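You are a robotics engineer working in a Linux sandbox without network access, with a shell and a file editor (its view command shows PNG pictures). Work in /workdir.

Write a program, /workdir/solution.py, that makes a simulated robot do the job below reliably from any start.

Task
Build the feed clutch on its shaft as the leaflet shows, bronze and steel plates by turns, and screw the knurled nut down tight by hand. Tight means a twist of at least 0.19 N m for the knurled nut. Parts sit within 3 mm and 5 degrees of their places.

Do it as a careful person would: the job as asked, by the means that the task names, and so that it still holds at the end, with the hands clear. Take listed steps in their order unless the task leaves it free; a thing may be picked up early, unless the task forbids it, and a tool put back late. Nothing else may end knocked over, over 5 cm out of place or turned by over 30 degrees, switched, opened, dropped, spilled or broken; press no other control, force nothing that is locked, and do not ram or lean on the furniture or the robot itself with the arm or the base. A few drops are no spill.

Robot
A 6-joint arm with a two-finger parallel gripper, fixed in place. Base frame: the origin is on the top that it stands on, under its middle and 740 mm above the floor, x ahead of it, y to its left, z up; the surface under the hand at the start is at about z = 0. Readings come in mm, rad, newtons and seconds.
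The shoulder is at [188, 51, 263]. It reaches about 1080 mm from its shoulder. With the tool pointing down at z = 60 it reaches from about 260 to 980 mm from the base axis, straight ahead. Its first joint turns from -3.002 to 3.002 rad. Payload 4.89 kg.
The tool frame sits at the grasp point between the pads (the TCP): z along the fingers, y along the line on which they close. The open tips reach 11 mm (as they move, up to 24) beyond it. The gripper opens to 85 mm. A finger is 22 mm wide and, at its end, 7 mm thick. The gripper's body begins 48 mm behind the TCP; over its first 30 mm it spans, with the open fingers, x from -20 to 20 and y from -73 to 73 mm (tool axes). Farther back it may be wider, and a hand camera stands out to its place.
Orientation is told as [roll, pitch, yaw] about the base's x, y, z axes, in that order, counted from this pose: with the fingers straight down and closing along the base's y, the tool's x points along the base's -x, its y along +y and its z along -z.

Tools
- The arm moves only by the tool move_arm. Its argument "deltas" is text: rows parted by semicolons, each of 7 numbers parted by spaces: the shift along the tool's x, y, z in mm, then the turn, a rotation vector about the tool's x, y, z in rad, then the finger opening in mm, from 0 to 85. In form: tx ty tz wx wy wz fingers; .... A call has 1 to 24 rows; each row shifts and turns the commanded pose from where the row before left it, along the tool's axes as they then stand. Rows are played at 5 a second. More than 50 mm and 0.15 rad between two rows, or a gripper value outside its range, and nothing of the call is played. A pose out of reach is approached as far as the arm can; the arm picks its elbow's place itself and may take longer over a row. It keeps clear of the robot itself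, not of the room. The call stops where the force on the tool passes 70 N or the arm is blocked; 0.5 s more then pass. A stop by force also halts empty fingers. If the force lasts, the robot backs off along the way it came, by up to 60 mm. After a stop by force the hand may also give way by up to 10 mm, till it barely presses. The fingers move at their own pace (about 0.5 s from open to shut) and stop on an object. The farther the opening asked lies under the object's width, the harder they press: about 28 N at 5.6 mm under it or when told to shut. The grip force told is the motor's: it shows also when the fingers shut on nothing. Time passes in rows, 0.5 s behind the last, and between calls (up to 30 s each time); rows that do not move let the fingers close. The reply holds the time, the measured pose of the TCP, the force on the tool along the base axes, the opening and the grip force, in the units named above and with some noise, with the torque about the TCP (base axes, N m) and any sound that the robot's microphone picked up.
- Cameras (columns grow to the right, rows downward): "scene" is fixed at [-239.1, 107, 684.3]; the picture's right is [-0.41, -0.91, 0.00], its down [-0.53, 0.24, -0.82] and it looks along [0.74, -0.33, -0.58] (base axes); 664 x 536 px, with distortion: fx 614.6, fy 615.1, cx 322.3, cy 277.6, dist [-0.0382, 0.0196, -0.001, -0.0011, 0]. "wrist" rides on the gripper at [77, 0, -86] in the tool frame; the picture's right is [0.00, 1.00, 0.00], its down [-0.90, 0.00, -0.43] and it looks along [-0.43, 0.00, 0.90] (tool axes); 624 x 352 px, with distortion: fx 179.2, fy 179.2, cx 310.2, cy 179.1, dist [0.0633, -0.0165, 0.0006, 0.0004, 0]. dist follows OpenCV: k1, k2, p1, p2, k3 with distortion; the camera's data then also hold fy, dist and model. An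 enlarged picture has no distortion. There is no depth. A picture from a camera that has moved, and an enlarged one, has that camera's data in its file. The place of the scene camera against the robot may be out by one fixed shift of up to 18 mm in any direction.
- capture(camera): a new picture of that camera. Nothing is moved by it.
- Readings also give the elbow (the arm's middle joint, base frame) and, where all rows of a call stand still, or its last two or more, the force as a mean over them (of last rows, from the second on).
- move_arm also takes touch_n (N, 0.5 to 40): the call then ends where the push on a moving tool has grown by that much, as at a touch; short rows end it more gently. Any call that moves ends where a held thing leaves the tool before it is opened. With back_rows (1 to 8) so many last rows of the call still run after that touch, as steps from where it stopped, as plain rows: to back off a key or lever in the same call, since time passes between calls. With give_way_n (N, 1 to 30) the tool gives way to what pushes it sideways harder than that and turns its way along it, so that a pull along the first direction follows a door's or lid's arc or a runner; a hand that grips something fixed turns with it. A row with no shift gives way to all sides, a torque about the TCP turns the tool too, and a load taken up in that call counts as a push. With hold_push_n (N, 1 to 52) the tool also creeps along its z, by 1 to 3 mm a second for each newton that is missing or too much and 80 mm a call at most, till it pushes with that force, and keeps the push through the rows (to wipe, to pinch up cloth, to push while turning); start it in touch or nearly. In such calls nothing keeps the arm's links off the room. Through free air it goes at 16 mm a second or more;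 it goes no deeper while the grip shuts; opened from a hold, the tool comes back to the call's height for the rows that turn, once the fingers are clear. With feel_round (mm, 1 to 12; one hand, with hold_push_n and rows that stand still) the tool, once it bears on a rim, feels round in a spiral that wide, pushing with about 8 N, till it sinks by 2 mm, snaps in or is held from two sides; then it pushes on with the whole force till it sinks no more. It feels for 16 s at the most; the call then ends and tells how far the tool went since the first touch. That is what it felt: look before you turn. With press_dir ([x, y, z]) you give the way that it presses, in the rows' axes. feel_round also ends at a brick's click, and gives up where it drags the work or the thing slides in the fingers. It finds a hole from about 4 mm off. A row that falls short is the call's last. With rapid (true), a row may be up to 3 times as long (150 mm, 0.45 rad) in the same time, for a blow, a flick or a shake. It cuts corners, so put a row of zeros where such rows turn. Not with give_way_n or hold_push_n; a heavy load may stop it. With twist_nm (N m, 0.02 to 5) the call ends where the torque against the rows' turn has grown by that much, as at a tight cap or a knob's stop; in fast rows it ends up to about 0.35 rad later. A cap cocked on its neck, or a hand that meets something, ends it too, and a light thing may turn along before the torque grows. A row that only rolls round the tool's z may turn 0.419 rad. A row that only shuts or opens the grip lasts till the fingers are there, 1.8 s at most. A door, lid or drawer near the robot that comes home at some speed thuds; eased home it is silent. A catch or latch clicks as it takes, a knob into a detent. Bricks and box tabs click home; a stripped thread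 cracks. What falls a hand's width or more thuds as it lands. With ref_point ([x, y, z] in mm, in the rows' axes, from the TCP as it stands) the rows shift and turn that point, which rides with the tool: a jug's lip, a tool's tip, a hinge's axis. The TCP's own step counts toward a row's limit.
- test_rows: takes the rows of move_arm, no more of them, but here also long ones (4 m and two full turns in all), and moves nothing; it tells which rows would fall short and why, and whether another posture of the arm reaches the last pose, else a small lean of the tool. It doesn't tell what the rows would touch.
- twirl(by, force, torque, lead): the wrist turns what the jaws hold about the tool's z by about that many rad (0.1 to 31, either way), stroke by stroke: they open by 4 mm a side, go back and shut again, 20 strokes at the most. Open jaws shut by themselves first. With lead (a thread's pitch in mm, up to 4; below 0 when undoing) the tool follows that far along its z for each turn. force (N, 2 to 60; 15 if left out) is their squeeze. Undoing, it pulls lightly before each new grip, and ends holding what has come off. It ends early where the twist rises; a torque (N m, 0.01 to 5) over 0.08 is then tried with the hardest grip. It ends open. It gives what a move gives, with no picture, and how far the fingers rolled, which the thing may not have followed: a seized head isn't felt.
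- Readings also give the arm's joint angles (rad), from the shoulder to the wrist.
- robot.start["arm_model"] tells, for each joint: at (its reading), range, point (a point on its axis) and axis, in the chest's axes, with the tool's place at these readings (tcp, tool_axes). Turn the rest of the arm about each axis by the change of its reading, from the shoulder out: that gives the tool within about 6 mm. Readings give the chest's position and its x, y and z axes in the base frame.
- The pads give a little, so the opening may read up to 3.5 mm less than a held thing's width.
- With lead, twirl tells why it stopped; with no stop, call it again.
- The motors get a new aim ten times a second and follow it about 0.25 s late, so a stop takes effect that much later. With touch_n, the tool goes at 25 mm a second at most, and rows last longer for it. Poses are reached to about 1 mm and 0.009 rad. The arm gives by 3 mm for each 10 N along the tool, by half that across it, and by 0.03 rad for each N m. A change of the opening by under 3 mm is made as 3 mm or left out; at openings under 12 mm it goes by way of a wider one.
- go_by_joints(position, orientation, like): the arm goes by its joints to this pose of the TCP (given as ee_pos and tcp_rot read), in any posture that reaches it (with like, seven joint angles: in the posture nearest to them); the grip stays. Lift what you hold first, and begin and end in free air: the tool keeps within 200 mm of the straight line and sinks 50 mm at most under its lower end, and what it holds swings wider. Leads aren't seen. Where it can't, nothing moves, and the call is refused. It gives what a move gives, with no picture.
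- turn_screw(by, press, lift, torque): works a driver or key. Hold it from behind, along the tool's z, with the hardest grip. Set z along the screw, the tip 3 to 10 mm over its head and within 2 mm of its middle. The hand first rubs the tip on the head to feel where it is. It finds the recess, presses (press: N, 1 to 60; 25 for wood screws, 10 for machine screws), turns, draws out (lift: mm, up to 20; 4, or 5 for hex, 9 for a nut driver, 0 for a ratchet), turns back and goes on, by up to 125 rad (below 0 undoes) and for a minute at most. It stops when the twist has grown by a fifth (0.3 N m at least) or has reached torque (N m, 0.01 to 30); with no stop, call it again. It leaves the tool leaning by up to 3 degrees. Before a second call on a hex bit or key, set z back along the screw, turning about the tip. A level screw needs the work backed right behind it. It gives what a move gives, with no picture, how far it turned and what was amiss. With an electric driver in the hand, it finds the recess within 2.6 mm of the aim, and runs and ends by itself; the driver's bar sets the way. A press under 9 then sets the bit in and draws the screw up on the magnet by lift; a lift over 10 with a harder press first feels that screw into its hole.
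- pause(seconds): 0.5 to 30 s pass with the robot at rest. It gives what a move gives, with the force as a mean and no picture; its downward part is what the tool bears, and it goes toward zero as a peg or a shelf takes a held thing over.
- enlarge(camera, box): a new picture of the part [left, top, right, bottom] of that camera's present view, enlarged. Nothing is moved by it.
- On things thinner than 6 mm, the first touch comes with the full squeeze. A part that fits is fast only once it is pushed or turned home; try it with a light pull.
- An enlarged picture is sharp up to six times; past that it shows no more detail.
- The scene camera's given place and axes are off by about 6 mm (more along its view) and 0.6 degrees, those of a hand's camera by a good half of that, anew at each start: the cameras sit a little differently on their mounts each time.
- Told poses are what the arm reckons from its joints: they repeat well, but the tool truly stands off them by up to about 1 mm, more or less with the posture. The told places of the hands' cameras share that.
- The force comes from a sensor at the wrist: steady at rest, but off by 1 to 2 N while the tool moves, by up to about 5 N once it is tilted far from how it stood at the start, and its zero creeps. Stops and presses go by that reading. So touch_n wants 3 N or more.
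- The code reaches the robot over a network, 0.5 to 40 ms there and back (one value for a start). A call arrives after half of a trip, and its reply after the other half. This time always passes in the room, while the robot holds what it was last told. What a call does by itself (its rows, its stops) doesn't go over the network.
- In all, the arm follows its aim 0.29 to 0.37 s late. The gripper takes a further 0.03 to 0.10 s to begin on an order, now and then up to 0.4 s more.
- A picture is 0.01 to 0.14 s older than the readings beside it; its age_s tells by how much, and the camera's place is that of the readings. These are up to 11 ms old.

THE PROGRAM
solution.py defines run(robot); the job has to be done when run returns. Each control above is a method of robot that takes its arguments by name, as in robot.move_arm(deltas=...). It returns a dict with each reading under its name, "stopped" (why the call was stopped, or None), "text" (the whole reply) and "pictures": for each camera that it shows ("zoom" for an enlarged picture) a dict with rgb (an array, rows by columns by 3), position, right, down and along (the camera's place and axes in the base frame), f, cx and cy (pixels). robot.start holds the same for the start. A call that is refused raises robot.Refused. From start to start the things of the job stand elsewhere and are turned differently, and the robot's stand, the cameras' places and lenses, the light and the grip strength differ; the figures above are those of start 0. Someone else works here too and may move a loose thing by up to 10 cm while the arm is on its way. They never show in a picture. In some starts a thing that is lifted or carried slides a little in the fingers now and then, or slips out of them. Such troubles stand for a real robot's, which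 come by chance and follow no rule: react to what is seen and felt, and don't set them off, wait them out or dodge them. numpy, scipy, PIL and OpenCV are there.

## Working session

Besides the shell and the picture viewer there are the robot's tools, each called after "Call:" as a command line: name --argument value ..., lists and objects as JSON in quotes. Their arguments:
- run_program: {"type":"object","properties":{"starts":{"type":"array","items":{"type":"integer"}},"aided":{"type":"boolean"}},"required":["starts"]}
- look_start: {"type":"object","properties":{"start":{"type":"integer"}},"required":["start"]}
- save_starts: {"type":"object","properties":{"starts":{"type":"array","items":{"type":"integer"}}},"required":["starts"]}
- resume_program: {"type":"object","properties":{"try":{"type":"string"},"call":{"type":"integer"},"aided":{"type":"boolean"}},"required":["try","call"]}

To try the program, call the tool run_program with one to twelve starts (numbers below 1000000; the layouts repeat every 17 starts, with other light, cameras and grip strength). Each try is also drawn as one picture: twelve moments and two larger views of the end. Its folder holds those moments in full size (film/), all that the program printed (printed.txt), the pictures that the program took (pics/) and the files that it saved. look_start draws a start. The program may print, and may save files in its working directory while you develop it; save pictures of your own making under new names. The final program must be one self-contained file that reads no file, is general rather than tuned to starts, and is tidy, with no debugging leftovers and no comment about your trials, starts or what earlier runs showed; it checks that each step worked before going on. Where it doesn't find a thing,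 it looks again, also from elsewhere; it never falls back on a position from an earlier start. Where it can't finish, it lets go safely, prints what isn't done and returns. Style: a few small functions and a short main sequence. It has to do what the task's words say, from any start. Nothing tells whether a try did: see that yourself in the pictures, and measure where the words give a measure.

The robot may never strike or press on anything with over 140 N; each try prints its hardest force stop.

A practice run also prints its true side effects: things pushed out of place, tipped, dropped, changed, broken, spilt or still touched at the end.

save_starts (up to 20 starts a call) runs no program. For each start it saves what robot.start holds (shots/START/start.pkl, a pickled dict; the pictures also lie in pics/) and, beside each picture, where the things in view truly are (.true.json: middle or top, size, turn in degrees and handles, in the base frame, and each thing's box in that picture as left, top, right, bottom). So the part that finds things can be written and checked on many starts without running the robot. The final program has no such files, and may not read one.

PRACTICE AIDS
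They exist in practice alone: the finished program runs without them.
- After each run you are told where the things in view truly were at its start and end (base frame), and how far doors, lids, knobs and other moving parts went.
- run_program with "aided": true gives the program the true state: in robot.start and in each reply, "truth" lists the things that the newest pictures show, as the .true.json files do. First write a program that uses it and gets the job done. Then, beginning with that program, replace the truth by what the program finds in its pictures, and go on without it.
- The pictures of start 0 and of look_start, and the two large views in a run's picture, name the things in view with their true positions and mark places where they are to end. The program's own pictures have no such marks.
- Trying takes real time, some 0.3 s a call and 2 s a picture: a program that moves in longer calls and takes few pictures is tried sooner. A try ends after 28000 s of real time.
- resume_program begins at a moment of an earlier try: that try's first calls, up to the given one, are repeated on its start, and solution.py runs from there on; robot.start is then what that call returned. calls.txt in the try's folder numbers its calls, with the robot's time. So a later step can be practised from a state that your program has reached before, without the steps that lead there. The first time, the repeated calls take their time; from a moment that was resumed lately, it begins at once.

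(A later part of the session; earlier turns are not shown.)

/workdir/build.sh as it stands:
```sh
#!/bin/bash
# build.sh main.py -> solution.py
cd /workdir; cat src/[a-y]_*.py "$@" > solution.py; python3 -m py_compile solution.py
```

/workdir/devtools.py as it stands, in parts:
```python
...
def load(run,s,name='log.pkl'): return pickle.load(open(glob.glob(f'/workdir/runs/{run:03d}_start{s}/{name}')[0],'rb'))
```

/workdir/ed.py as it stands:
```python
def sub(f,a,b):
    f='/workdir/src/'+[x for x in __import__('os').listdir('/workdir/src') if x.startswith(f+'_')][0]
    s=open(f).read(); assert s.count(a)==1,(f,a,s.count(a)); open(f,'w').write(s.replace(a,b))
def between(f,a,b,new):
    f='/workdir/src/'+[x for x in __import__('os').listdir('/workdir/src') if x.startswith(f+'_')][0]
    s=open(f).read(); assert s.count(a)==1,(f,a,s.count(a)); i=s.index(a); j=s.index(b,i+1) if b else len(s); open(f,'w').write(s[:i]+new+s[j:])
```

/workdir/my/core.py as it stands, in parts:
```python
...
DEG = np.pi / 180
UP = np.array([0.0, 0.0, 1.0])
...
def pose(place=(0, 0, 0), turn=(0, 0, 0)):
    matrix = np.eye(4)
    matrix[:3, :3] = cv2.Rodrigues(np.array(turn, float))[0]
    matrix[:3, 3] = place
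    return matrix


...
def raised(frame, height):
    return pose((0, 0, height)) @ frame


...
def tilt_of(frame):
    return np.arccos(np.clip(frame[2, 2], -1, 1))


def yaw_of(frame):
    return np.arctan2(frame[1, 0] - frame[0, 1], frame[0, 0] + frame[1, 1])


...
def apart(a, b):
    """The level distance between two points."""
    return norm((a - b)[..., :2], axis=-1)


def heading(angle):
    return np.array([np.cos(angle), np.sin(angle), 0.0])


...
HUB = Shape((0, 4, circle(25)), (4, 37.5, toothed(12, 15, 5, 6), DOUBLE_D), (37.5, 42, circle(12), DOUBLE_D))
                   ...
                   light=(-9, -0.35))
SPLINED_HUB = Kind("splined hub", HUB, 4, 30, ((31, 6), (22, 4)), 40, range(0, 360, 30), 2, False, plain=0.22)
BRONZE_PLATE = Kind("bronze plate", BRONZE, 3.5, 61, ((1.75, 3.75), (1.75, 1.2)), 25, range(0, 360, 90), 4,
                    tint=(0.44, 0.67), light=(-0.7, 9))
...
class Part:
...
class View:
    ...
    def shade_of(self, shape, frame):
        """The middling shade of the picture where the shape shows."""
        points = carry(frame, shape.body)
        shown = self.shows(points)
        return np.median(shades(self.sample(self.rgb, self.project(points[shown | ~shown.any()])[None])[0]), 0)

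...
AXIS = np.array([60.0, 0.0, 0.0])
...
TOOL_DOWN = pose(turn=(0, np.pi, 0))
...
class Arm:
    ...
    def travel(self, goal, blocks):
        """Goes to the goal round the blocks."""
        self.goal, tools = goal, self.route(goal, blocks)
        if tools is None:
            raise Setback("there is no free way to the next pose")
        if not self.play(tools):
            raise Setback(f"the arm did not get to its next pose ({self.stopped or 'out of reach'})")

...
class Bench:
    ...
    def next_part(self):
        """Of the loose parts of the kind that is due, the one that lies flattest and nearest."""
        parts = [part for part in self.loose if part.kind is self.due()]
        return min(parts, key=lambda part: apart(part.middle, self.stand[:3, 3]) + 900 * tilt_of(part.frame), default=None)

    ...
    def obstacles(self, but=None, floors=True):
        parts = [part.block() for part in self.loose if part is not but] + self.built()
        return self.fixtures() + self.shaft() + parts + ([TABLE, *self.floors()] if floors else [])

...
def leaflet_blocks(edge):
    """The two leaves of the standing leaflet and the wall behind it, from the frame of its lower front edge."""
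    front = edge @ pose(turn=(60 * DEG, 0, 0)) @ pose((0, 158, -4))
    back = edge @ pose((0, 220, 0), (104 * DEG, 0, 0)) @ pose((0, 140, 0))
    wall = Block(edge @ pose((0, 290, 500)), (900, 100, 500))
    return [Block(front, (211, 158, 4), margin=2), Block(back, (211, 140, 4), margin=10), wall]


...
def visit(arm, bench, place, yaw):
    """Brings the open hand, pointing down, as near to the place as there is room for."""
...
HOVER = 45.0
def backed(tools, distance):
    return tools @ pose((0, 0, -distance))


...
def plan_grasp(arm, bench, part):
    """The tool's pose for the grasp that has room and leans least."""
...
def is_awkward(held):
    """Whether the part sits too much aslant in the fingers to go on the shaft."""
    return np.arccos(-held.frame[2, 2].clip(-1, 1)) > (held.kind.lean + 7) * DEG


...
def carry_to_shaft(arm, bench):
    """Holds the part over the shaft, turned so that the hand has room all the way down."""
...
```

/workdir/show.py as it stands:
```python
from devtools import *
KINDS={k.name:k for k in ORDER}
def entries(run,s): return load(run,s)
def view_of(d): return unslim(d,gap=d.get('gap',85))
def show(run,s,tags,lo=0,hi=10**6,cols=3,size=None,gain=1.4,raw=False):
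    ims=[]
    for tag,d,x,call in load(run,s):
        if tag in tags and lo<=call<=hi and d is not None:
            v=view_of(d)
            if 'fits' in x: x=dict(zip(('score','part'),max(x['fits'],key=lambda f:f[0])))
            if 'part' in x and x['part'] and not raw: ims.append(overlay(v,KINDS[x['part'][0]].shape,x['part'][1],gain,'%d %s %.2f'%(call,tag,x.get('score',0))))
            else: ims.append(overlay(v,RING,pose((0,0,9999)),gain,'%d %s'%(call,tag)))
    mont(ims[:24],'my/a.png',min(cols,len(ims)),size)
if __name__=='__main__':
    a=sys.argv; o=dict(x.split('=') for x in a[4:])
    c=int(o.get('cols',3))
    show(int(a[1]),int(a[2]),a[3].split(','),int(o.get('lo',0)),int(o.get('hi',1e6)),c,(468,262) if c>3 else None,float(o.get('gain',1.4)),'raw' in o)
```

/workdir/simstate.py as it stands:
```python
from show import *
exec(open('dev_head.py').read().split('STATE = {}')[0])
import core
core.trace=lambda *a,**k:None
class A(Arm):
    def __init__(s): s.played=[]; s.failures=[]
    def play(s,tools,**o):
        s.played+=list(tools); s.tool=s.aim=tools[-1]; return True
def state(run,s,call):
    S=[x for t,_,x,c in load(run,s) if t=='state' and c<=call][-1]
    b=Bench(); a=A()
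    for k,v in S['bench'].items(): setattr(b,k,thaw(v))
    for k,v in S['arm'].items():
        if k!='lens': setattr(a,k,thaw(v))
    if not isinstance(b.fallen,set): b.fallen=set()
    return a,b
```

View /workdir/my/a.png

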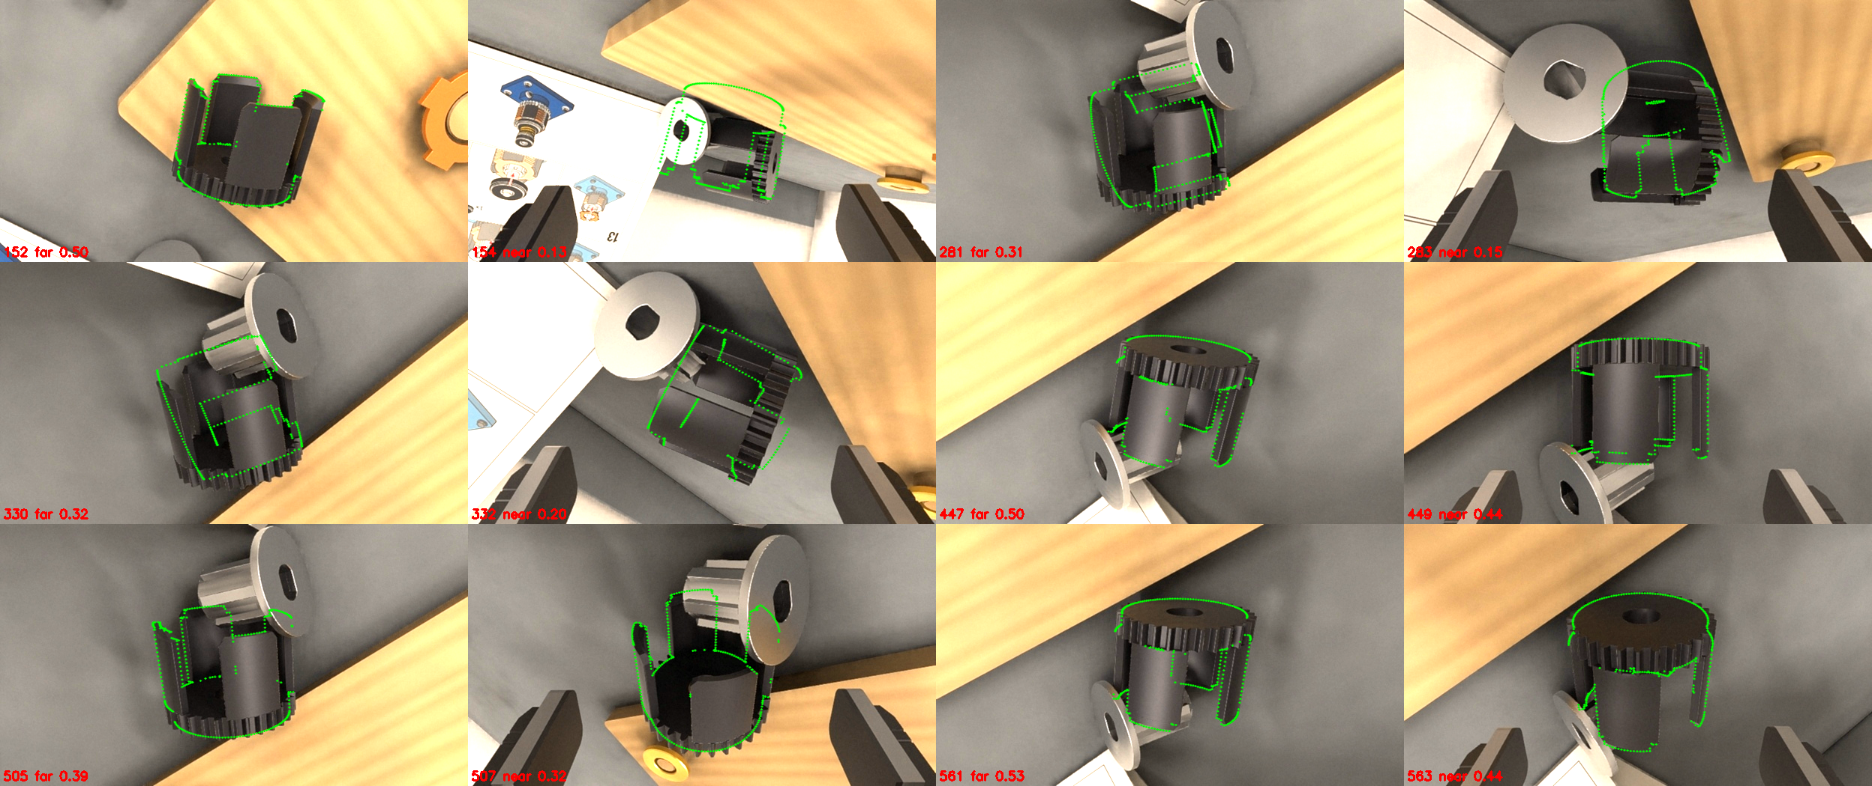

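```bash
cd /workdir && python3 show.py 32 11 far,near,fit lo=68 hi=240 cols=4 gain=1.4; cat > t36.py <<'E'
from simstate import *
a,b=state(32,11,94)
print(b.grey)
for t,d,x,c in load(32,11):
    if t in('far','near') and 68<c<240:
        v=view_of(d); k=KINDS[x['part'][0]]
        print(c,t,k.name,x['score'],v.shade_of(k.shape,x['part'][1])-b.grey)
E
python3 t36.py
```

```text
[4.57 0.02 0.07]
69 far pressure plate 0.7343400335775251 [-0.89  0.05  0.03]
71 near pressure plate 0.0 [0.16 0.22 0.36]
74 far splined hub 0.6225944826255276 [-0.12  0.03  0.01]
76 near splined hub 0.5561635361350622 [-0.02  0.03  0.01]
94 far splined hub 0.0 [-0.08  0.14  0.2 ]
103 far splined hub 0.0 [-0.14  0.14  0.19]
236 far splined hub 0.686743461214379 [-0.14  0.13  0.16]
238 near splined hub 0.5853133927167825 [0.   0.05 0.04]
```

View /workdir/my/a.png

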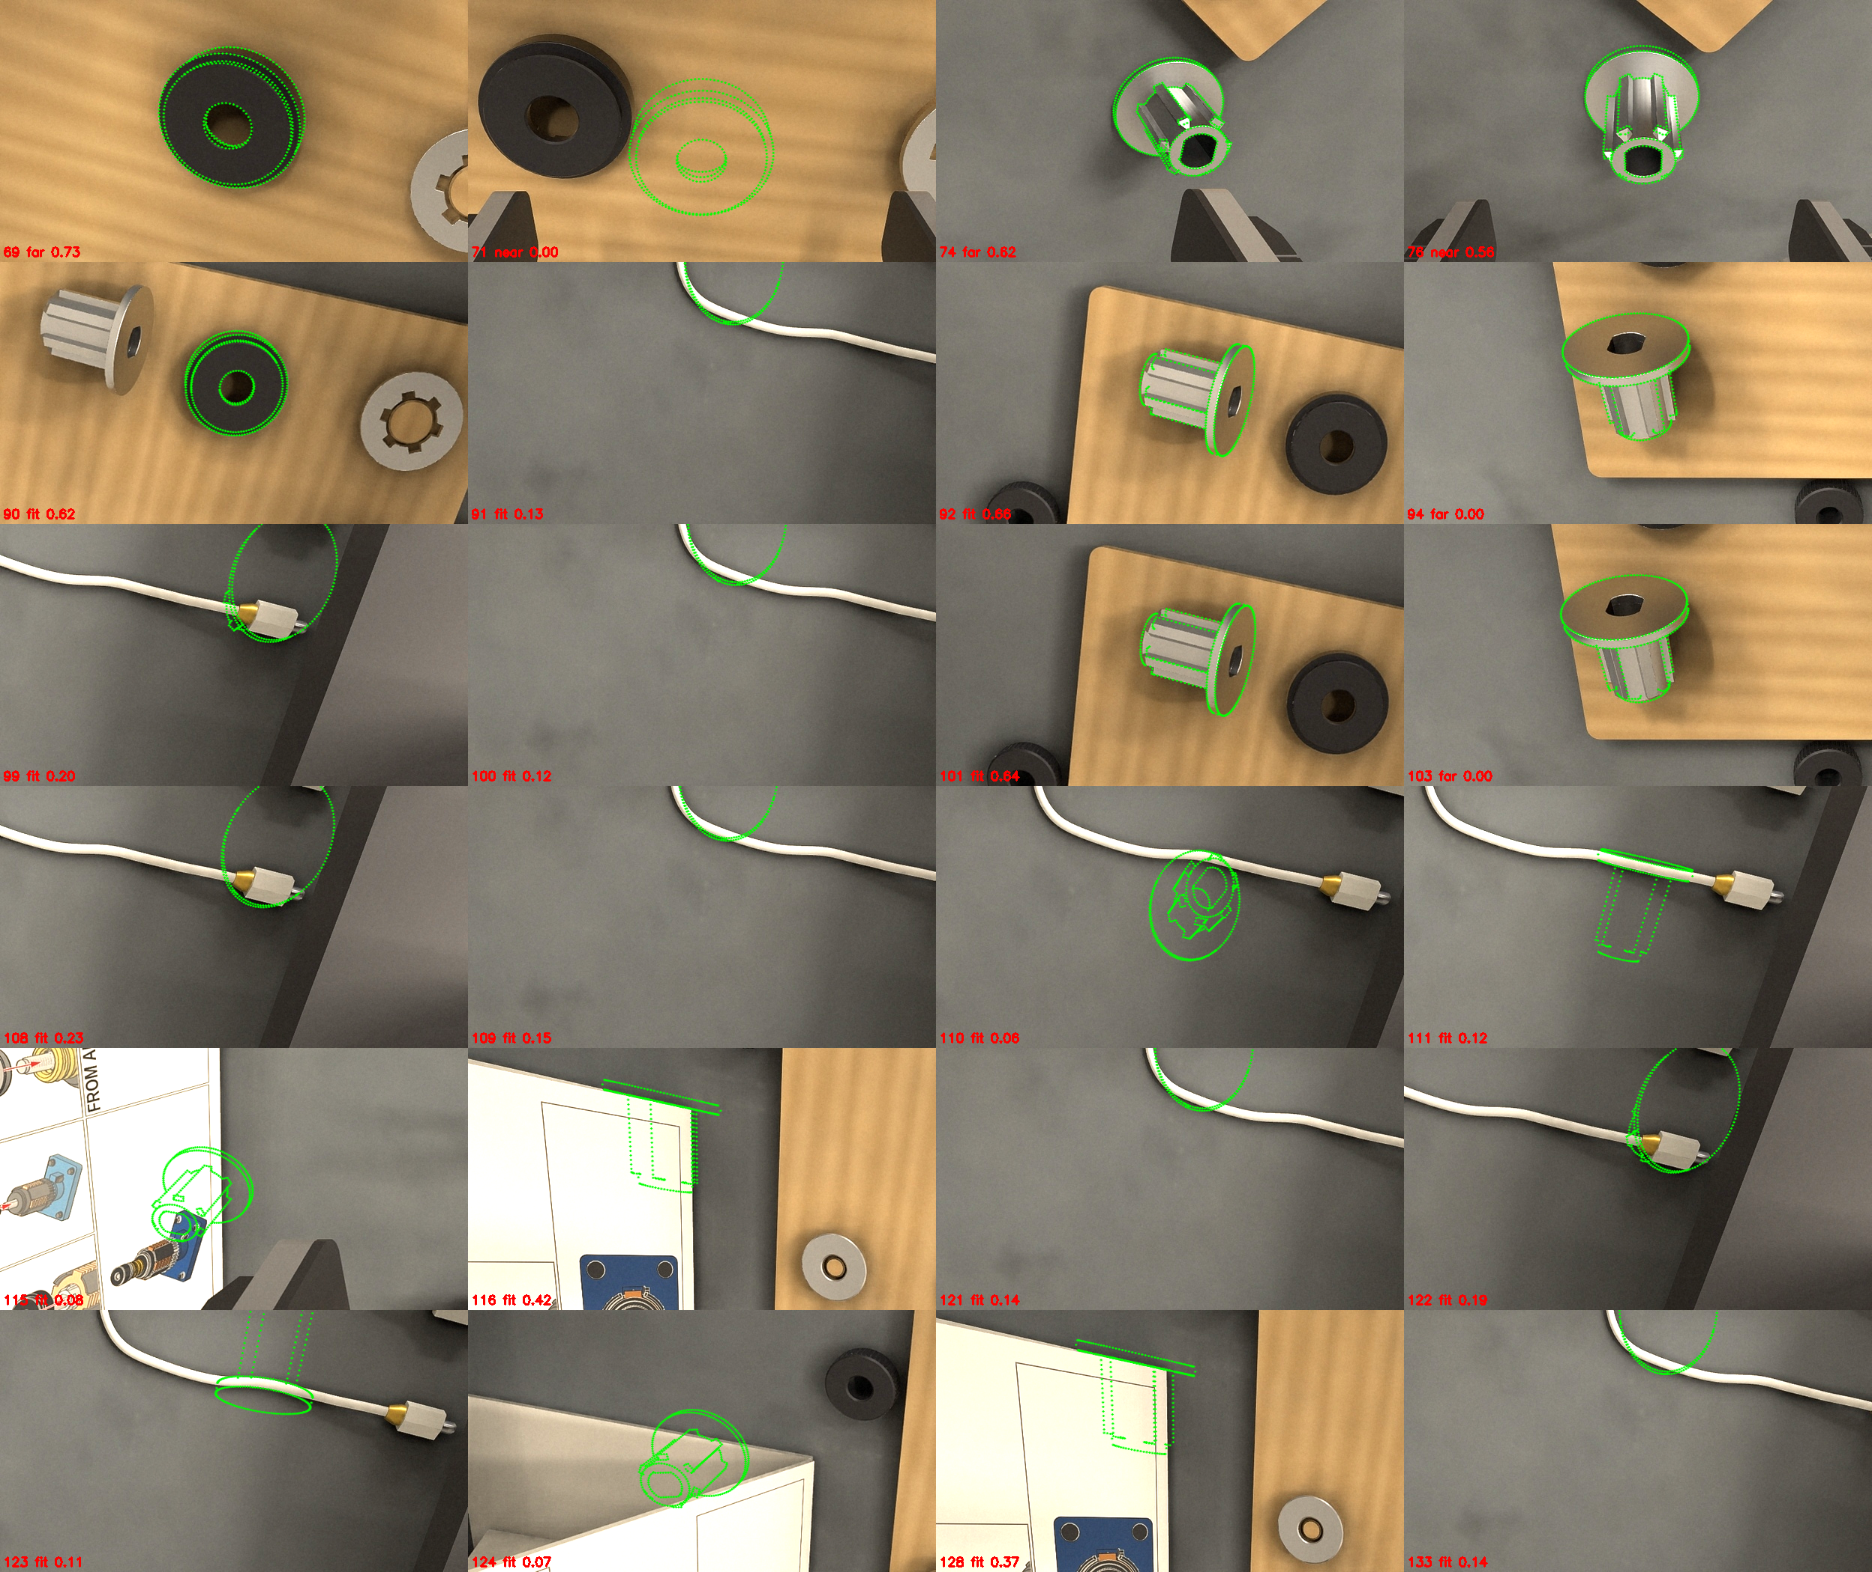

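```bash
cd /workdir && cat > t39.py <<'E'
from simstate import *
import glob
rows=[]
for p in sorted(glob.glob('runs/0[23]*_start*/log.pkl')):
    run,s=int(p.split('/')[1][:3]),int(p.split('/')[1].split('start')[1])
    if run<26: continue
    try: L=load(run,s)
    except Exception: continue
    greys=[x['bench']['grey'] for t,_,x,c in L if t=='state' and x['bench'].get('grey') is not None]
    if not greys: continue
    for t,d,x,c in L:
        if t=='fit' and x['fits']:
            sc,pt=max(x['fits'],key=lambda f:f[0])
        elif t in('far','near','held','seated'): sc,pt=x['score'],x['part']
        else: continue
        if pt[0]=='splined hub' and sc>0.3:
            rows.append((run,s,c,t,sc,*(view_of(d).shade_of(HUB,pt[1])-greys[-1])))
a=np.array([r[5:] for r in rows]); print(len(a)); print(np.percentile(a,[0,2,10,50,90,98,100],axis=0))
for r in sorted(rows,key=lambda r:-r[5])[:8]+sorted(rows,key=lambda r:r[5])[:4]: print(r[:4],np.round(r[4:],2))
E
python3 t39.py
```

```text
147
[[-0.42 -0.02 -0.06]
 [-0.34 -0.02 -0.03]
 [-0.22  0.01  0.  ]
 [-0.05  0.03  0.02]
 [ 0.16  0.05  0.05]
 [ 0.32  0.07  0.07]
 [ 0.65  0.13  0.16]]
(32, 11, 116, 'fit') [0.42 0.65 0.05 0.05]
(28, 6, 243, 'fit') [0.46 0.61 0.05 0.06]
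(32, 11, 128, 'fit') [0.37 0.59 0.05 0.04]
(32, 11, 187, 'fit') [0.63 0.3  0.05 0.05]
(30, 15, 106, 'far') [0.64 0.27 0.02 0.01]
(32, 16, 141, 'fit') [ 0.42  0.26 -0.01 -0.  ]
(32, 16, 392, 'fit') [ 0.3   0.22 -0.01 -0.01]
(29, 15, 103, 'far') [0.64 0.19 0.02 0.01]
(28, 8, 107, 'far') [ 0.51 -0.42 -0.   -0.01]
(30, 16, 142, 'seated') [ 0.55 -0.39  0.04  0.02]
(29, 8, 119, 'seated') [ 0.51 -0.35  0.03  0.02]
(28, 8, 109, 'near') [ 0.51 -0.34  0.01  0.  ]
```

```bash
cd /workdir && python3 show.py 28 6 fit lo=243 hi=243 cols=1 gain=1 && cp my/a.png my/b.png && python3 show.py 32 11 fit lo=187 hi=187 cols=1 gain=1 && python3 -c "
from PIL import Image
a,b=Image.open('my/a.png'),Image.open('my/b.png'); W=Image.new('RGB',(a.width+b.width,max(a.height,b.height))); W.paste(b,(0,0)); W.paste(a,(b.width,0)); W.save('my/a.png')"
```

```text
(no output)
```

View /workdir/my/a.png

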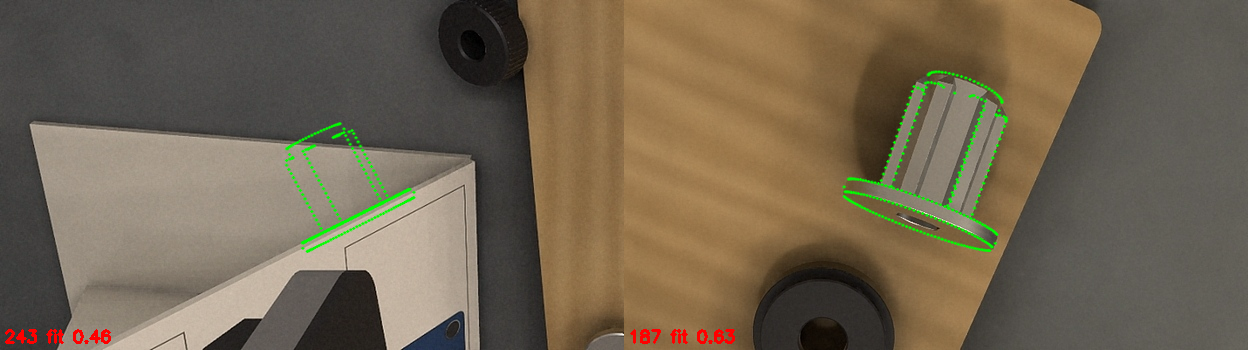

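```bash
cd /workdir && python3 - <<'E'
from ed import *
sub('b','range(0, 360, 30), 2, False, plain=0.22)','range(0, 360, 30), 2, False,\n                   tint=(0.07, 0.09), light=(-0.3, -0.05), plain=0.22)')
E
cat devtools.py | head -20; cat > t40.py <<'E'
from simstate import *
import glob,time
from multiprocessing import Pool
def job(s):
    run=max(int(p.split('/')[1][:3]) for p in glob.glob(f'runs/0[23]*_start{s}/log.pkl') if int(p.split('/')[1][:3])<=30 and any(t=='wide' for t,*_ in load(int(p.split('/')[1][:3]),s)))
    out=[]
    calls=[c for t,_,x,c in load(run,s) if t=='state' and x['bench']['loose'] and not x['arm']['held'] and not x['bench']['unchecked']]
    for c in calls:
        a,b=state(run,s,c)
        if len(b.stack)==16 or b.next_part() is None: continue
        part=b.next_part(); old=plan_grasp(a,b,part)
        b.leaflet=leaflet_blocks(b.leaflet[2].frame@pose((0,-345,-500)))
        try:
            new=plan_grasp(a,b,part)
            if norm(new-old)>0.01: out.append((part.kind.name,'changed',round(tilt_of(old@TOOL_DOWN)/DEG),round(tilt_of(new@TOOL_DOWN)/DEG)))
            yaw=yaw_of(new@TOOL_DOWN)
            aside = min((70 * heading(yaw + turn * DEG) for turn in (90, -90)), key=lambda shift: abs(apart(part.middle + shift, AXIS) - 580))
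            visit(a,b,part.middle+aside+150*UP,yaw)
            if apart(a.tool[:3,3],part.middle)>110: out.append((part.kind.name,'far view',apart(a.tool[:3,3],part.middle).round()))
            a.travel(backed(new,HOVER),b.obstacles()); a.tool=a.aim=raised(new,25); a.gap=a.opening=part.kind.width
            a.held=Part(part.kind,inv(new)@part.frame); b.loose.remove(part)
            if not is_awkward(a.held): carry_to_shaft(a,b)
        except Setback as e: out.append((part.kind.name,str(e)))
    return s,run,len(calls),out
with Pool(4) as p:
    for r in p.imap(job,range(17)): print(r)
E
nproc; time python3 t40.py
```

```text
import sys,glob,pickle,json,time,importlib.util,numpy as np,cv2
np.set_printoptions(suppress=True,precision=2,linewidth=170)
src=''.join(open(f).read() for f in sorted(glob.glob('/workdir/src/[a-y]_*.py')))
open('/workdir/my/core.py','w').write(src); sys.path.insert(0,'/workdir/my')
from core import *
from mont import mont
def overlay(view,shape,frame,gain=1.0,text='',up=1):
    im=np.clip(view.rgb[:,:,::-1]*gain,0,255).astype(np.uint8).copy()
    if up!=1: im=cv2.resize(im,None,fx=up,fy=up,interpolation=cv2.INTER_CUBIC)
    _,px,_=view.outline(shape,frame)
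    for u in px:
        u=(u+.5)*up-.5
        cv2.circle(im,(int(u[0]*16),int(u[1]*16)),14,(0,255,0),-1,cv2.LINE_AA,4)
    cv2.putText(im,text,(4,im.shape[0]-8),0,.55,(0,0,255),2)
    return im
def desc(f): return '%s yaw %.1f tilt %.1f'%(f[:3,3].round(2),yaw_of(f)/DEG,tilt_of(f)/DEG)
def unslim(d,blockers=True,gap=85):
    T=d['told']
    v=View(dict(rgb=d["rgb"] if d["rgb"].ndim==3 else cv2.imdecode(d["rgb"],1),position=T[:3,3],right=T[:3,0],down=T[:3,1],along=T[:3,2],f=d['f'],cx=d['c'][0],cy=d['c'][1]),blockers=[in_fingers(d['tool'],gap)])
    v.camera=d['camera'].copy(); v.tool=d['tool']; return v
2
(0, 28, 17, [])
(1, 29, 17, [('splined hub', 'far view', np.float64(156.0))])
(2, 29, 17, [])
(3, 29, 11, [])
(4, 30, 20, [('clutch spring', 'far view', np.float64(135.0)), ('clutch spring', 'far view', np.float64(134.0))])
(5, 29, 2, [])
(6, 29, 2, [])
(7, 30, 18, [])
(8, 29, 10, [('thrust ring', 'far view', np.float64(113.0)), ('clutch drum', 'far view', np.float64(129.0))])
(9, 30, 18, [('clutch drum', 'far view', np.float64(113.0))])
(10, 29, 11, [('splined hub', 'far view', np.float64(116.0))])
(11, 30, 21, [('splined hub', 'far view', np.float64(112.0))])
(12, 30, 20, [('clutch spring', 'changed', 41, 33)])
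(13, 29, 17, [])
(14, 30, 19, [('steel plate', 'far view', np.float64(111.0))])
(15, 30, 18, [])
(16, 30, 18, [])
real	0m21.463s
user	0m41.164s
sys	0m0.607s
```

```bash
cd /workdir && ./build.sh dev_head.py
```

```text
(no output)
```

Call:
run_program --starts '[17,18,19,20,21,22,23,25,27,30]'

```text
start 17: the program ran to its end; ended at 686 s after 386 calls; force stops 0; side effects: none; picture: runs/033_start17/film.png
truly, at the start (base frame, mm): thrust ring middle [864.0, -394.0, 26.0], turned 175.0 degrees; clutch drum middle [945.0, -409.0, 24.0], turned -70.0 degrees; splined hub middle [637.0, -376.0, 35.0], turned -137.0 degrees; lugged bronze plate middle [879.0, -214.0, 26.0], turned 159.0 degrees; splined steel plate middle [399.0, -184.0, 26.0], turned -158.0 degrees; lugged bronze plate middle [787.0, -207.0, 26.0], turned 167.0 degrees; splined steel plate middle [307.0, -192.0, 26.0], turned -124.0 degrees; lugged bronze plate middle [696.0, -199.0, 26.0], turned 175.0 degrees; splined steel plate middle [216.0, -201.0, 26.0], turned -90.0 degrees; lugged bronze plate middle [872.0, -304.0, 26.0], turned -177.0 degrees; splined steel plate middle [407.0, -274.0, 26.0], turned -56.0 degrees; lugged bronze plate middle [780.0, -296.0, 26.0], turned -169.0 degrees; pressure plate middle [274.0, -360.0, 21.0], turned -145.0 degrees; clutch spring middle [111.0, -335.0, 12.0], turned -101.0 degrees; spring collar middle [415.0, -363.0, 27.0], turned -175.0 degrees; knurled nut middle [299.0, -420.0, 15.0], turned 82.0 degrees
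truly, at the end (base frame, mm): clutch drum middle [520.0, -275.0, 62.0], turned -89.0 degrees; lugged bronze plate middle [520.0, -276.0, 79.0], turned -180.0 degrees; lugged bronze plate middle [520.0, -276.0, 66.0], turned 180.0 degrees; lugged bronze plate middle [521.0, -276.0, 54.0], turned 180.0 degrees; lugged bronze plate middle [520.0, -276.0, 73.0], turned 180.0 degrees; lugged bronze plate middle [520.0, -275.0, 60.0], turned 179.0 degrees; pressure plate middle [520.0, -275.0, 88.0], turned -61.0 degrees; clutch spring middle [519.0, -275.0, 106.0], turned -89.0 degrees; spring collar middle [520.0, -275.0, 120.0], turned -164.0 degrees; knurled nut middle [520.0, -275.0, 130.0], turned 110.0 degrees; parts board middle [315.0, -277.0, 14.0], turned -175.0 degrees; leaflet middle [448.0, -563.0, 133.0], turned -179.0 degrees; parts board middle [780.0, -291.0, 14.0], turned 175.0 degrees
The clutch is built and its nut is tight.

start 18: the program ran to its end; ended at 743 s after 400 calls; force stops 0; side effects: none; picture: runs/033_start18/film.png
truly, at the start (base frame, mm): thrust ring middle [863.0, -459.0, 26.0], turned 172.0 degrees; clutch drum middle [699.0, -448.0, 38.0], turned -30.0 degrees; splined hub middle [989.0, -435.0, 21.0], turned -84.0 degrees; lugged bronze plate middle [888.0, -281.0, 26.0], turned 156.0 degrees; splined steel plate middle [391.0, -152.0, 26.0], turned -166.0 degrees; lugged bronze plate middle [797.0, -268.0, 26.0], turned 164.0 degrees; splined steel plate middle [299.0, -148.0, 26.0], turned -132.0 degrees; lugged bronze plate middle [706.0, -255.0, 26.0], turned 172.0 degrees; splined steel plate middle [207.0, -143.0, 26.0], turned -98.0 degrees; lugged bronze plate middle [875.0, -370.0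, 26.0], turned 180.0 degrees; splined steel plate middle [387.0, -242.0, 26.0], turned -64.0 degrees; lugged bronze plate middle [784.0, -357.0, 26.0], turned -172.0 degrees; pressure plate middle [298.0, -291.0, 21.0], turned -52.0 degrees; clutch spring middle [178.0, -314.0, 26.0], turned -116.0 degrees; spring collar middle [382.0, -332.0, 27.0], turned 177.0 degrees; knurled nut middle [271.0, -376.0, 14.0], turned -99.0 degrees
truly, at the end (base frame, mm): clutch drum middle [570.0, -325.0, 62.0], turned -1.0 degrees; lugged bronze plate middle [569.0, -325.0, 79.0], turned 179.0 degrees; lugged bronze plate middle [570.0, -325.0, 66.0], turned 177.0 degrees; lugged bronze plate middle [569.0, -325.0, 54.0], turned 178.0 degrees; lugged bronze plate middle [570.0, -325.0, 73.0], turned 179.0 degrees; lugged bronze plate middle [570.0, -325.0, 60.0], turned 177.0 degrees; pressure plate middle [570.0, -325.0, 87.0], turned 0.0 degrees; clutch spring middle [570.0, -326.0, 105.0], turned -68.0 degrees; spring collar middle [570.0, -326.0, 119.0], turned -164.0 degrees; knurled nut middle [570.0, -325.0, 130.0], turned -65.0 degrees; parts board middle [785.0, -352.0, 14.0], turned 172.0 degrees; leaflet middle [586.0, -628.0, 133.0], turned -179.0 degrees; parts board middle [295.0, -232.0, 14.0], turned 177.0 degrees
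The clutch is built and its nut is tight.

start 19: the program ran to its end; ended at 858 s after 460 calls; force stops 0; side effects: none; picture: runs/033_start19/film.png
truly, at the start (base frame, mm): thrust ring middle [939.0, -321.0, 26.0], turned -159.0 degrees; clutch drum middle [948.0, -397.0, 24.0], turned 99.0 degrees; splined hub middle [706.0, -353.0, 35.0], turned 66.0 degrees; lugged bronze plate middle [875.0, -153.0, 26.0], turned -175.0 degrees; splined steel plate middle [444.0, -150.0, 26.0], turned -160.0 degrees; lugged bronze plate middle [789.0, -185.0, 26.0], turned -167.0 degrees; splined steel plate middle [353.0, -154.0, 26.0], turned -126.0 degrees; lugged bronze plate middle [703.0, -218.0, 26.0], turned -159.0 degrees; splined steel plate middle [261.0, -158.0, 26.0], turned -92.0 degrees; lugged bronze plate middle [907.0, -237.0, 26.0], turned -151.0 degrees; splined steel plate middle [448.0, -240.0, 26.0], turned -58.0 degrees; lugged bronze plate middle [821.0, -270.0, 26.0], turned -143.0 degrees; pressure plate middle [333.0, -243.0, 21.0], turned -47.0 degrees; clutch spring middle [235.0, -320.0, 26.0], turned 93.0 degrees; spring collar middle [452.0, -330.0, 27.0], turned -177.0 degrees; knurled nut middle [306.0, -528.0, 7.0], turned 126.0 degrees
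truly, at the end (base frame, mm): clutch drum middle [570.0, -325.0, 62.0], turned 89.0 degrees; lugged bronze plate middle [569.0, -325.0, 79.0], turned 178.0 degrees; lugged bronze plate middle [570.0, -325.0, 67.0], turned 178.0 degrees; lugged bronze plate middle [570.0, -325.0, 54.0], turned 177.0 degrees; lugged bronze plate middle [570.0, -325.0, 73.0], turned 177.0 degrees; lugged bronze plate middle [570.0, -325.0, 60.0], turned 177.0 degrees; pressure plate middle [570.0, -325.0, 88.0], turned -3.0 degrees; clutch spring middle [570.0, -324.0, 106.0], turned 138.0 degrees; spring collar middle [570.0, -325.0, 120.0], turned -172.0 degrees; knurled nut middle [570.0, -325.0, 130.0], turned 156.0 degrees; leaflet middle [626.0, -571.0, 133.0], turned 180.0 degrees; parts board middle [356.0, -239.0, 14.0], turned -177.0 degrees; parts board middle [819.0, -265.0, 14.0], turned -159.0 degrees
Setback: the clutch drum has moved.
The clutch is built and its nut is tight.

start 20: the program ran to its end; ended at 839 s after 455 calls; force stops 0; side effects: none; picture: runs/033_start20/film.png
truly, at the start (base frame, mm): thrust ring middle [952.0, -342.0, 26.0], turned -164.0 degrees; clutch drum middle [716.0, -358.0, 38.0], turned 22.0 degrees; splined hub middle [863.0, -525.0, 21.0], turned 64.0 degrees; lugged bronze plate middle [901.0, -170.0, 26.0], turned -180.0 degrees; splined steel plate middle [474.0, -199.0, 26.0], turned 178.0 degrees; lugged bronze plate middle [813.0, -195.0, 26.0], turned -172.0 degrees; splined steel plate middle [387.0, -168.0, 26.0], turned -148.0 degrees; lugged bronze plate middle [725.0, -221.0, 26.0], turned -164.0 degrees; splined steel plate middle [300.0, -138.0, 26.0], turned -114.0 degrees; lugged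 bronze plate middle [926.0, -256.0, 26.0], turned -156.0 degrees; splined steel plate middle [444.0, -284.0, 26.0], turned -80.0 degrees; lugged bronze plate middle [838.0, -282.0, 26.0], turned -148.0 degrees; pressure plate middle [314.0, -248.0, 21.0], turned 80.0 degrees; clutch spring middle [271.0, -319.0, 26.0], turned -127.0 degrees; spring collar middle [415.0, -369.0, 27.0], turned 161.0 degrees; knurled nut middle [359.0, -368.0, 21.0], turned -6.0 degrees
truly, at the end (base frame, mm): clutch drum middle [570.0, -325.0, 62.0], turned 2.0 degrees; lugged bronze plate middle [570.0, -325.0, 79.0], turned -178.0 degrees; lugged bronze plate middle [570.0, -326.0, 66.0], turned -177.0 degrees; lugged bronze plate middle [569.0, -325.0, 54.0], turned 180.0 degrees; lugged bronze plate middle [570.0, -325.0, 73.0], turned -178.0 degrees; lugged bronze plate middle [570.0, -325.0, 60.0], turned 180.0 degrees; pressure plate middle [570.0, -325.0, 88.0], turned 118.0 degrees; clutch spring middle [569.0, -325.0, 106.0], turned -89.0 degrees; spring collar middle [570.0, -324.0, 120.0], turned 168.0 degrees; knurled nut middle [570.0, -325.0, 130.0], turned 23.0 degrees; leaflet middle [535.0, -588.0, 133.0], turned -170.0 degrees; parts board middle [359.0, -249.0, 14.0], turned 161.0 degrees; parts board middle [837.0, -277.0, 14.0], turned -164.0 degrees
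The clutch is built and its nut is tight.

start 21: the program ran to its end; ended at 907 s after 527 calls; force stops 0; side effects: none; picture: runs/033_start21/film.png
truly, at the start (base frame, mm): thrust ring middle [877.0, -358.0, 26.0], turned -177.0 degrees; clutch drum middle [884.0, -484.0, 24.0], turned 125.0 degrees; splined hub middle [557.0, -389.0, 21.0], turned 165.0 degrees; lugged bronze plate middle [867.0, -178.0, 26.0], turned 167.0 degrees; splined steel plate middle [396.0, -182.0, 26.0], turned 180.0 degrees; lugged bronze plate middle [775.0, -183.0, 26.0], turned 175.0 degrees; splined steel plate middle [308.0, -155.0, 26.0], turned -146.0 degrees; lugged bronze plate middle [684.0, -188.0, 26.0], turned -177.0 degrees; lugged bronze plate middle [872.0, -268.0, 26.0], turned -169.0 degrees; splined steel plate middle [369.0, -268.0, 26.0], turned -78.0 degrees; lugged bronze plate middle [780.0, -273.0, 26.0], turned -161.0 degrees; pressure plate middle [209.0, -266.0, 21.0], turned 69.0 degrees; clutch spring middle [120.0, -227.0, 12.0], turned 95.0 degrees; spring collar middle [343.0, -354.0, 27.0], turned 163.0 degrees; knurled nut middle [238.0, -475.0, 7.0], turned -165.0 degrees
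truly, at the end (base frame, mm): clutch drum middle [520.0, -275.0, 62.0], turned 92.0 degrees; lugged bronze plate middle [520.0, -276.0, 79.0], turned -179.0 degrees; lugged bronze plate middle [520.0, -275.0, 67.0], turned -179.0 degrees; lugged bronze plate middle [520.0, -276.0, 54.0], turned -178.0 degrees; splined steel plate middle [520.0, -275.0, 76.0], turned -62.0 degrees; lugged bronze plate middle [520.0, -275.0, 73.0], turned -179.0 degrees; lugged bronze plate middle [520.0, -274.0, 60.0], turned -180.0 degrees; pressure plate middle [520.0, -275.0, 88.0], turned 114.0 degrees; clutch spring middle [519.0, -275.0, 106.0], turned 123.0 degrees; spring collar middle [520.0, -276.0, 120.0], turned 179.0 degrees; knurled nut middle [520.0, -275.0, 130.0], turned -118.0 degrees; leaflet middle [531.0, -555.0, 133.0], turned -179.0 degrees; parts board middle [283.0, -236.0, 14.0], turned 163.0 degrees; parts board middle [780.0, -268.0, 14.0], turned -177.0 degrees
Setback: the splined hub has moved.
Setback: the fingers met something on the way to the clutch spring.
Setback: the fingers met something on the way to the clutch spring.
Setback: the clutch spring is nowhere to be seen.
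Setback: the fingers met something on the way to the clutch spring.
Setback: the arm did not get to its next pose (out of reach).
The clutch is built and its nut is tight.

start 22: the program ran to its end; ended at 786 s after 437 calls; force stops 0; side effects: none; picture: runs/033_start22/film.png
truly, at the start (base frame, mm): thrust ring middle [862.0, -325.0, 26.0], turned -157.0 degrees; clutch drum middle [658.0, -313.0, 38.0], turned -157.0 degrees; splined hub middle [594.0, -379.0, 21.0], turned -15.0 degrees; lugged bronze plate middle [792.0, -159.0, 26.0], turned -173.0 degrees; splined steel plate middle [307.0, -274.0, 26.0], turned -160.0 degrees; lugged bronze plate middle [707.0, -195.0, 26.0], turned -165.0 degrees; splined steel plate middle [216.0, -279.0, 26.0], turned -126.0 degrees; lugged bronze plate middle [623.0, -230.0, 26.0], turned -157.0 degrees; splined steel plate middle [124.0, -283.0, 26.0], turned -92.0 degrees; lugged bronze plate middle [827.0, -242.0, 26.0], turned -149.0 degrees; splined steel plate middle [312.0, -364.0, 26.0], turned -58.0 degrees; lugged bronze plate middle [742.0, -278.0, 26.0], turned -141.0 degrees; pressure plate middle [175.0, -372.0, 21.0], turned -133.0 degrees; clutch spring middle [230.0, -188.0, 12.0], turned -31.0 degrees; spring collar middle [317.0, -454.0, 27.0], turned -177.0 degrees; knurled nut middle [210.0, -487.0, 21.0], turned -167.0 degrees
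truly, at the end (base frame, mm): clutch drum middle [470.0, -325.0, 62.0], turned -180.0 degrees; lugged bronze plate middle [470.0, -326.0, 73.0], turned -180.0 degrees; lugged bronze plate middle [470.0, -326.0, 60.0], turned 180.0 degrees; lugged bronze plate middle [470.0, -325.0, 54.0], turned 179.0 degrees; lugged bronze plate middle [471.0, -325.0, 79.0], turned -179.0 degrees; lugged bronze plate middle [470.0, -324.0, 66.0], turned 180.0 degrees; pressure plate middle [470.0, -325.0, 88.0], turned -63.0 degrees; clutch spring middle [470.0, -324.0, 106.0], turned 0.0 degrees; spring collar middle [471.0, -325.0, 120.0], turned -157.0 degrees; knurled nut middle [470.0, -325.0, 130.0], turned -136.0 degrees; leaflet middle [470.0, -614.0, 133.0], turned 180.0 degrees; parts board middle [220.0, -364.0, 14.0], turned -177.0 degrees; parts board middle [740.0, -273.0, 14.0], turned -157.0 degrees
Setback: the steel plate slipped out of the fingers.
The clutch is built and its nut is tight.

start 23: the program ran to its end; ended at 691 s after 400 calls; force stops 0; side effects: none; picture: runs/033_start23/film.png
truly, at the start (base frame, mm): thrust ring middle [930.0, -312.0, 26.0], turned -160.0 degrees; clutch drum middle [839.0, -530.0, 24.0], turned 23.0 degrees; splined hub middle [990.0, -279.0, 29.0], turned 24.0 degrees; lugged bronze plate middle [868.0, -143.0, 26.0], turned -176.0 degrees; splined steel plate middle [398.0, -205.0, 26.0], turned -159.0 degrees; lugged bronze plate middle [781.0, -175.0, 26.0], turned -168.0 degrees; splined steel plate middle [306.0, -212.0, 26.0], turned -125.0 degrees; lugged bronze plate middle [695.0, -207.0, 26.0], turned -160.0 degrees; splined steel plate middle [215.0, -219.0, 26.0], turned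 -91.0 degrees; lugged bronze plate middle [899.0, -228.0, 26.0], turned -152.0 degrees; splined steel plate middle [405.0, -295.0, 26.0], turned -57.0 degrees; lugged bronze plate middle [813.0, -259.0, 26.0], turned -144.0 degrees; pressure plate middle [285.0, -296.0, 21.0], turned -26.0 degrees; clutch spring middle [524.0, -406.0, 12.0], turned -122.0 degrees; spring collar middle [411.0, -385.0, 27.0], turned -176.0 degrees; knurled nut middle [265.0, -446.0, 14.0], turned -144.0 degrees
truly, at the end (base frame, mm): clutch drum middle [570.0, -325.0, 62.0], turned 92.0 degrees; lugged bronze plate middle [570.0, -324.0, 79.0], turned -178.0 degrees; lugged bronze plate middle [570.0, -325.0, 66.0], turned -178.0 degrees; lugged bronze plate middle [569.0, -325.0, 54.0], turned -178.0 degrees; lugged bronze plate middle [569.0, -325.0, 73.0], turned -178.0 degrees; lugged bronze plate middle [570.0, -325.0, 60.0], turned -176.0 degrees; pressure plate middle [570.0, -325.0, 87.0], turned 65.0 degrees; clutch spring middle [569.0, -325.0, 105.0], turned -121.0 degrees; spring collar middle [570.0, -326.0, 119.0], turned -151.0 degrees; knurled nut middle [570.0, -325.0, 130.0], turned -73.0 degrees; leaflet middle [535.0, -550.0, 133.0], turned 180.0 degrees; parts board middle [811.0, -255.0, 14.0], turned -160.0 degrees; parts board middle [313.0, -297.0, 14.0], turned -176.0 degrees
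Setback: the knurled nut has moved.
The clutch is built and its nut is tight.

start 25: the program ran to its end; ended at 701 s after 390 calls; force stops 0; side effects: none; picture: runs/033_start25/film.png
truly, at the start (base frame, mm): thrust ring middle [931.0, -393.0, 26.0], turned 179.0 degrees; clutch drum middle [1041.0, -286.0, 24.0], turned 24.0 degrees; splined hub middle [629.0, -334.0, 28.0], turned 77.0 degrees; lugged bronze plate middle [934.0, -213.0, 26.0], turned 163.0 degrees; splined steel plate middle [459.0, -127.0, 26.0], turned -160.0 degrees; lugged bronze plate middle [842.0, -211.0, 26.0], turned 171.0 degrees; splined steel plate middle [367.0, -131.0, 26.0], turned -126.0 degrees; lugged bronze plate middle [750.0, -210.0, 26.0], turned 179.0 degrees; splined steel plate middle [275.0, -135.0, 26.0], turned -92.0 degrees; lugged bronze plate middle [932.0, -303.0, 26.0], turned -173.0 degrees; splined steel plate middle [463.0, -217.0, 26.0], turned -58.0 degrees; lugged bronze plate middle [840.0, -301.0, 26.0], turned -165.0 degrees; pressure plate middle [350.0, -272.0, 21.0], turned -161.0 degrees; clutch spring middle [283.0, -366.0, 18.0], turned -112.0 degrees; spring collar middle [467.0, -307.0, 27.0], turned -177.0 degrees; knurled nut middle [374.0, -471.0, 7.0], turned 177.0 degrees
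truly, at the end (base frame, mm): clutch drum middle [620.0, -275.0, 62.0], turned -1.0 degrees; lugged bronze plate middle [620.0, -275.0, 79.0], turned 178.0 degrees; lugged bronze plate middle [620.0, -275.0, 66.0], turned 178.0 degrees; lugged bronze plate middle [619.0, -275.0, 54.0], turned 178.0 degrees; lugged bronze plate middle [620.0, -274.0, 73.0], turned 178.0 degrees; lugged bronze plate middle [620.0, -275.0, 60.0], turned -180.0 degrees; pressure plate middle [620.0, -275.0, 87.0], turned -123.0 degrees; clutch spring middle [620.0, -274.0, 105.0], turned -65.0 degrees; spring collar middle [620.0, -275.0, 119.0], turned -160.0 degrees; knurled nut middle [620.0, -275.0, 130.0], turned -154.0 degrees; leaflet middle [665.0, -558.0, 133.0], turned 177.0 degrees; parts board middle [840.0, -296.0, 14.0], turned 179.0 degrees; parts board middle [371.0, -216.0, 14.0], turned -177.0 degrees
The clutch is built and its nut is tight.

start 27: the program ran to its end; ended at 276 s after 220 calls; force stops 0; side effects: none; picture: runs/033_start27/film.png
truly, at the start (base frame, mm): thrust ring middle [894.0, -330.0, 26.0], turned -168.0 degrees; clutch drum middle [712.0, -381.0, 38.0], turned -51.0 degrees; splined hub middle [996.0, -342.0, 21.0], turned -83.0 degrees; lugged bronze plate middle [857.0, -154.0, 26.0], turned 176.0 degrees; splined steel plate middle [463.0, -186.0, 26.0], turned -164.0 degrees; lugged bronze plate middle [767.0, -173.0, 26.0], turned -176.0 degrees; splined steel plate middle [371.0, -185.0, 26.0], turned -130.0 degrees; lugged bronze plate middle [677.0, -191.0, 26.0], turned -168.0 degrees; splined steel plate middle [279.0, -184.0, 26.0], turned -96.0 degrees; lugged bronze plate middle [875.0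, -242.0, 26.0], turned -160.0 degrees; splined steel plate middle [462.0, -276.0, 26.0], turned -62.0 degrees; lugged bronze plate middle [785.0, -261.0, 26.0], turned -152.0 degrees; pressure plate middle [370.0, -275.0, 21.0], turned 179.0 degrees; clutch spring middle [306.0, -311.0, 26.0], turned 129.0 degrees; spring collar middle [461.0, -366.0, 27.0], turned 179.0 degrees; knurled nut middle [343.0, -407.0, 17.0], turned 169.0 degrees
truly, at the end (base frame, mm): clutch drum middle [570.0, -325.0, 62.0], turned -89.0 degrees; splined hub middle [1003.0, -403.0, 21.0], turned -83.0 degrees; lugged bronze plate middle [857.0, -154.0, 26.0], turned 176.0 degrees; splined steel plate middle [463.0, -186.0, 26.0], turned -164.0 degrees; lugged bronze plate middle [767.0, -173.0, 26.0], turned -176.0 degrees; lugged bronze plate middle [677.0, -191.0, 26.0], turned -168.0 degrees; lugged bronze plate middle [875.0, -242.0, 26.0], turned -160.0 degrees; lugged bronze plate middle [785.0, -261.0, 26.0], turned -152.0 degrees; knurled nut middle [343.0, -407.0, 17.0], turned 169.0 degrees; parts board middle [784.0, -256.0, 14.0], turned -168.0 degrees
Setback: the splined hub has moved.
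Setback: the splined hub has moved.
Setback: the splined hub is no longer where it was seen.
Setback: there is no room to take hold of the splined hub.
Setback: there is no room to take hold of the splined hub.
Setback: there is no room to take hold of the splined hub.
Not done: fit the splined hub, fit the bronze plate, fit the steel plate, fit the bronze plate, fit the steel plate, fit the bronze plate, fit the steel plate, fit the bronze plate, fit the steel plate, fit the bronze plate, fit the pressure plate, fit the clutch spring, fit the spring collar, fit the knurled nut, tighten the knurled nut.

start 30: the program ran to its end; ended at 683 s after 382 calls; force stops 0; side effects: none; picture: runs/033_start30/film.png
truly, at the start (base frame, mm): thrust ring middle [848.0, -412.0, 26.0], turned 178.0 degrees; clutch drum middle [738.0, -127.0, 24.0], turned 154.0 degrees; splined hub middle [505.0, -365.0, 21.0], turned -134.0 degrees; lugged bronze plate middle [854.0, -232.0, 26.0], turned 162.0 degrees; splined steel plate middle [352.0, -227.0, 26.0], turned -169.0 degrees; lugged bronze plate middle [763.0, -229.0, 26.0], turned 170.0 degrees; splined steel plate middle [261.0, -217.0, 26.0], turned -135.0 degrees; lugged bronze plate middle [671.0, -225.0, 26.0], turned 178.0 degrees; splined steel plate middle [169.0, -208.0, 26.0], turned -101.0 degrees; lugged bronze plate middle [851.0, -322.0, 26.0], turned -174.0 degrees; splined steel plate middle [343.0, -316.0, 26.0], turned -67.0 degrees; lugged bronze plate middle [759.0, -319.0, 26.0], turned -166.0 degrees; pressure plate middle [251.0, -307.0, 21.0], turned 174.0 degrees; clutch spring middle [448.0, -271.0, 18.0], turned 48.0 degrees; spring collar middle [334.0, -406.0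, 27.0], turned 174.0 degrees; knurled nut middle [262.0, -380.0, 21.0], turned -177.0 degrees
truly, at the end (base frame, mm): clutch drum middle [520.0, -275.0, 62.0], turned 91.0 degrees; lugged bronze plate middle [520.0, -275.0, 79.0], turned 180.0 degrees; lugged bronze plate middle [520.0, -274.0, 66.0], turned 180.0 degrees; lugged bronze plate middle [520.0, -275.0, 54.0], turned 178.0 degrees; lugged bronze plate middle [521.0, -275.0, 73.0], turned 180.0 degrees; lugged bronze plate middle [520.0, -275.0, 60.0], turned 179.0 degrees; pressure plate middle [520.0, -275.0, 88.0], turned -122.0 degrees; clutch spring middle [520.0, -274.0, 106.0], turned -30.0 degrees; spring collar middle [520.0, -276.0, 120.0], turned -151.0 degrees; knurled nut middle [520.0, -275.0, 130.0], turned -132.0 degrees; leaflet middle [520.0, -564.0, 133.0], turned 180.0 degrees; parts board middle [759.0, -314.0, 14.0], turned 178.0 degrees; parts board middle [252.0, -302.0, 14.0], turned 174.0 degrees
The clutch is built and its nut is tight.
```

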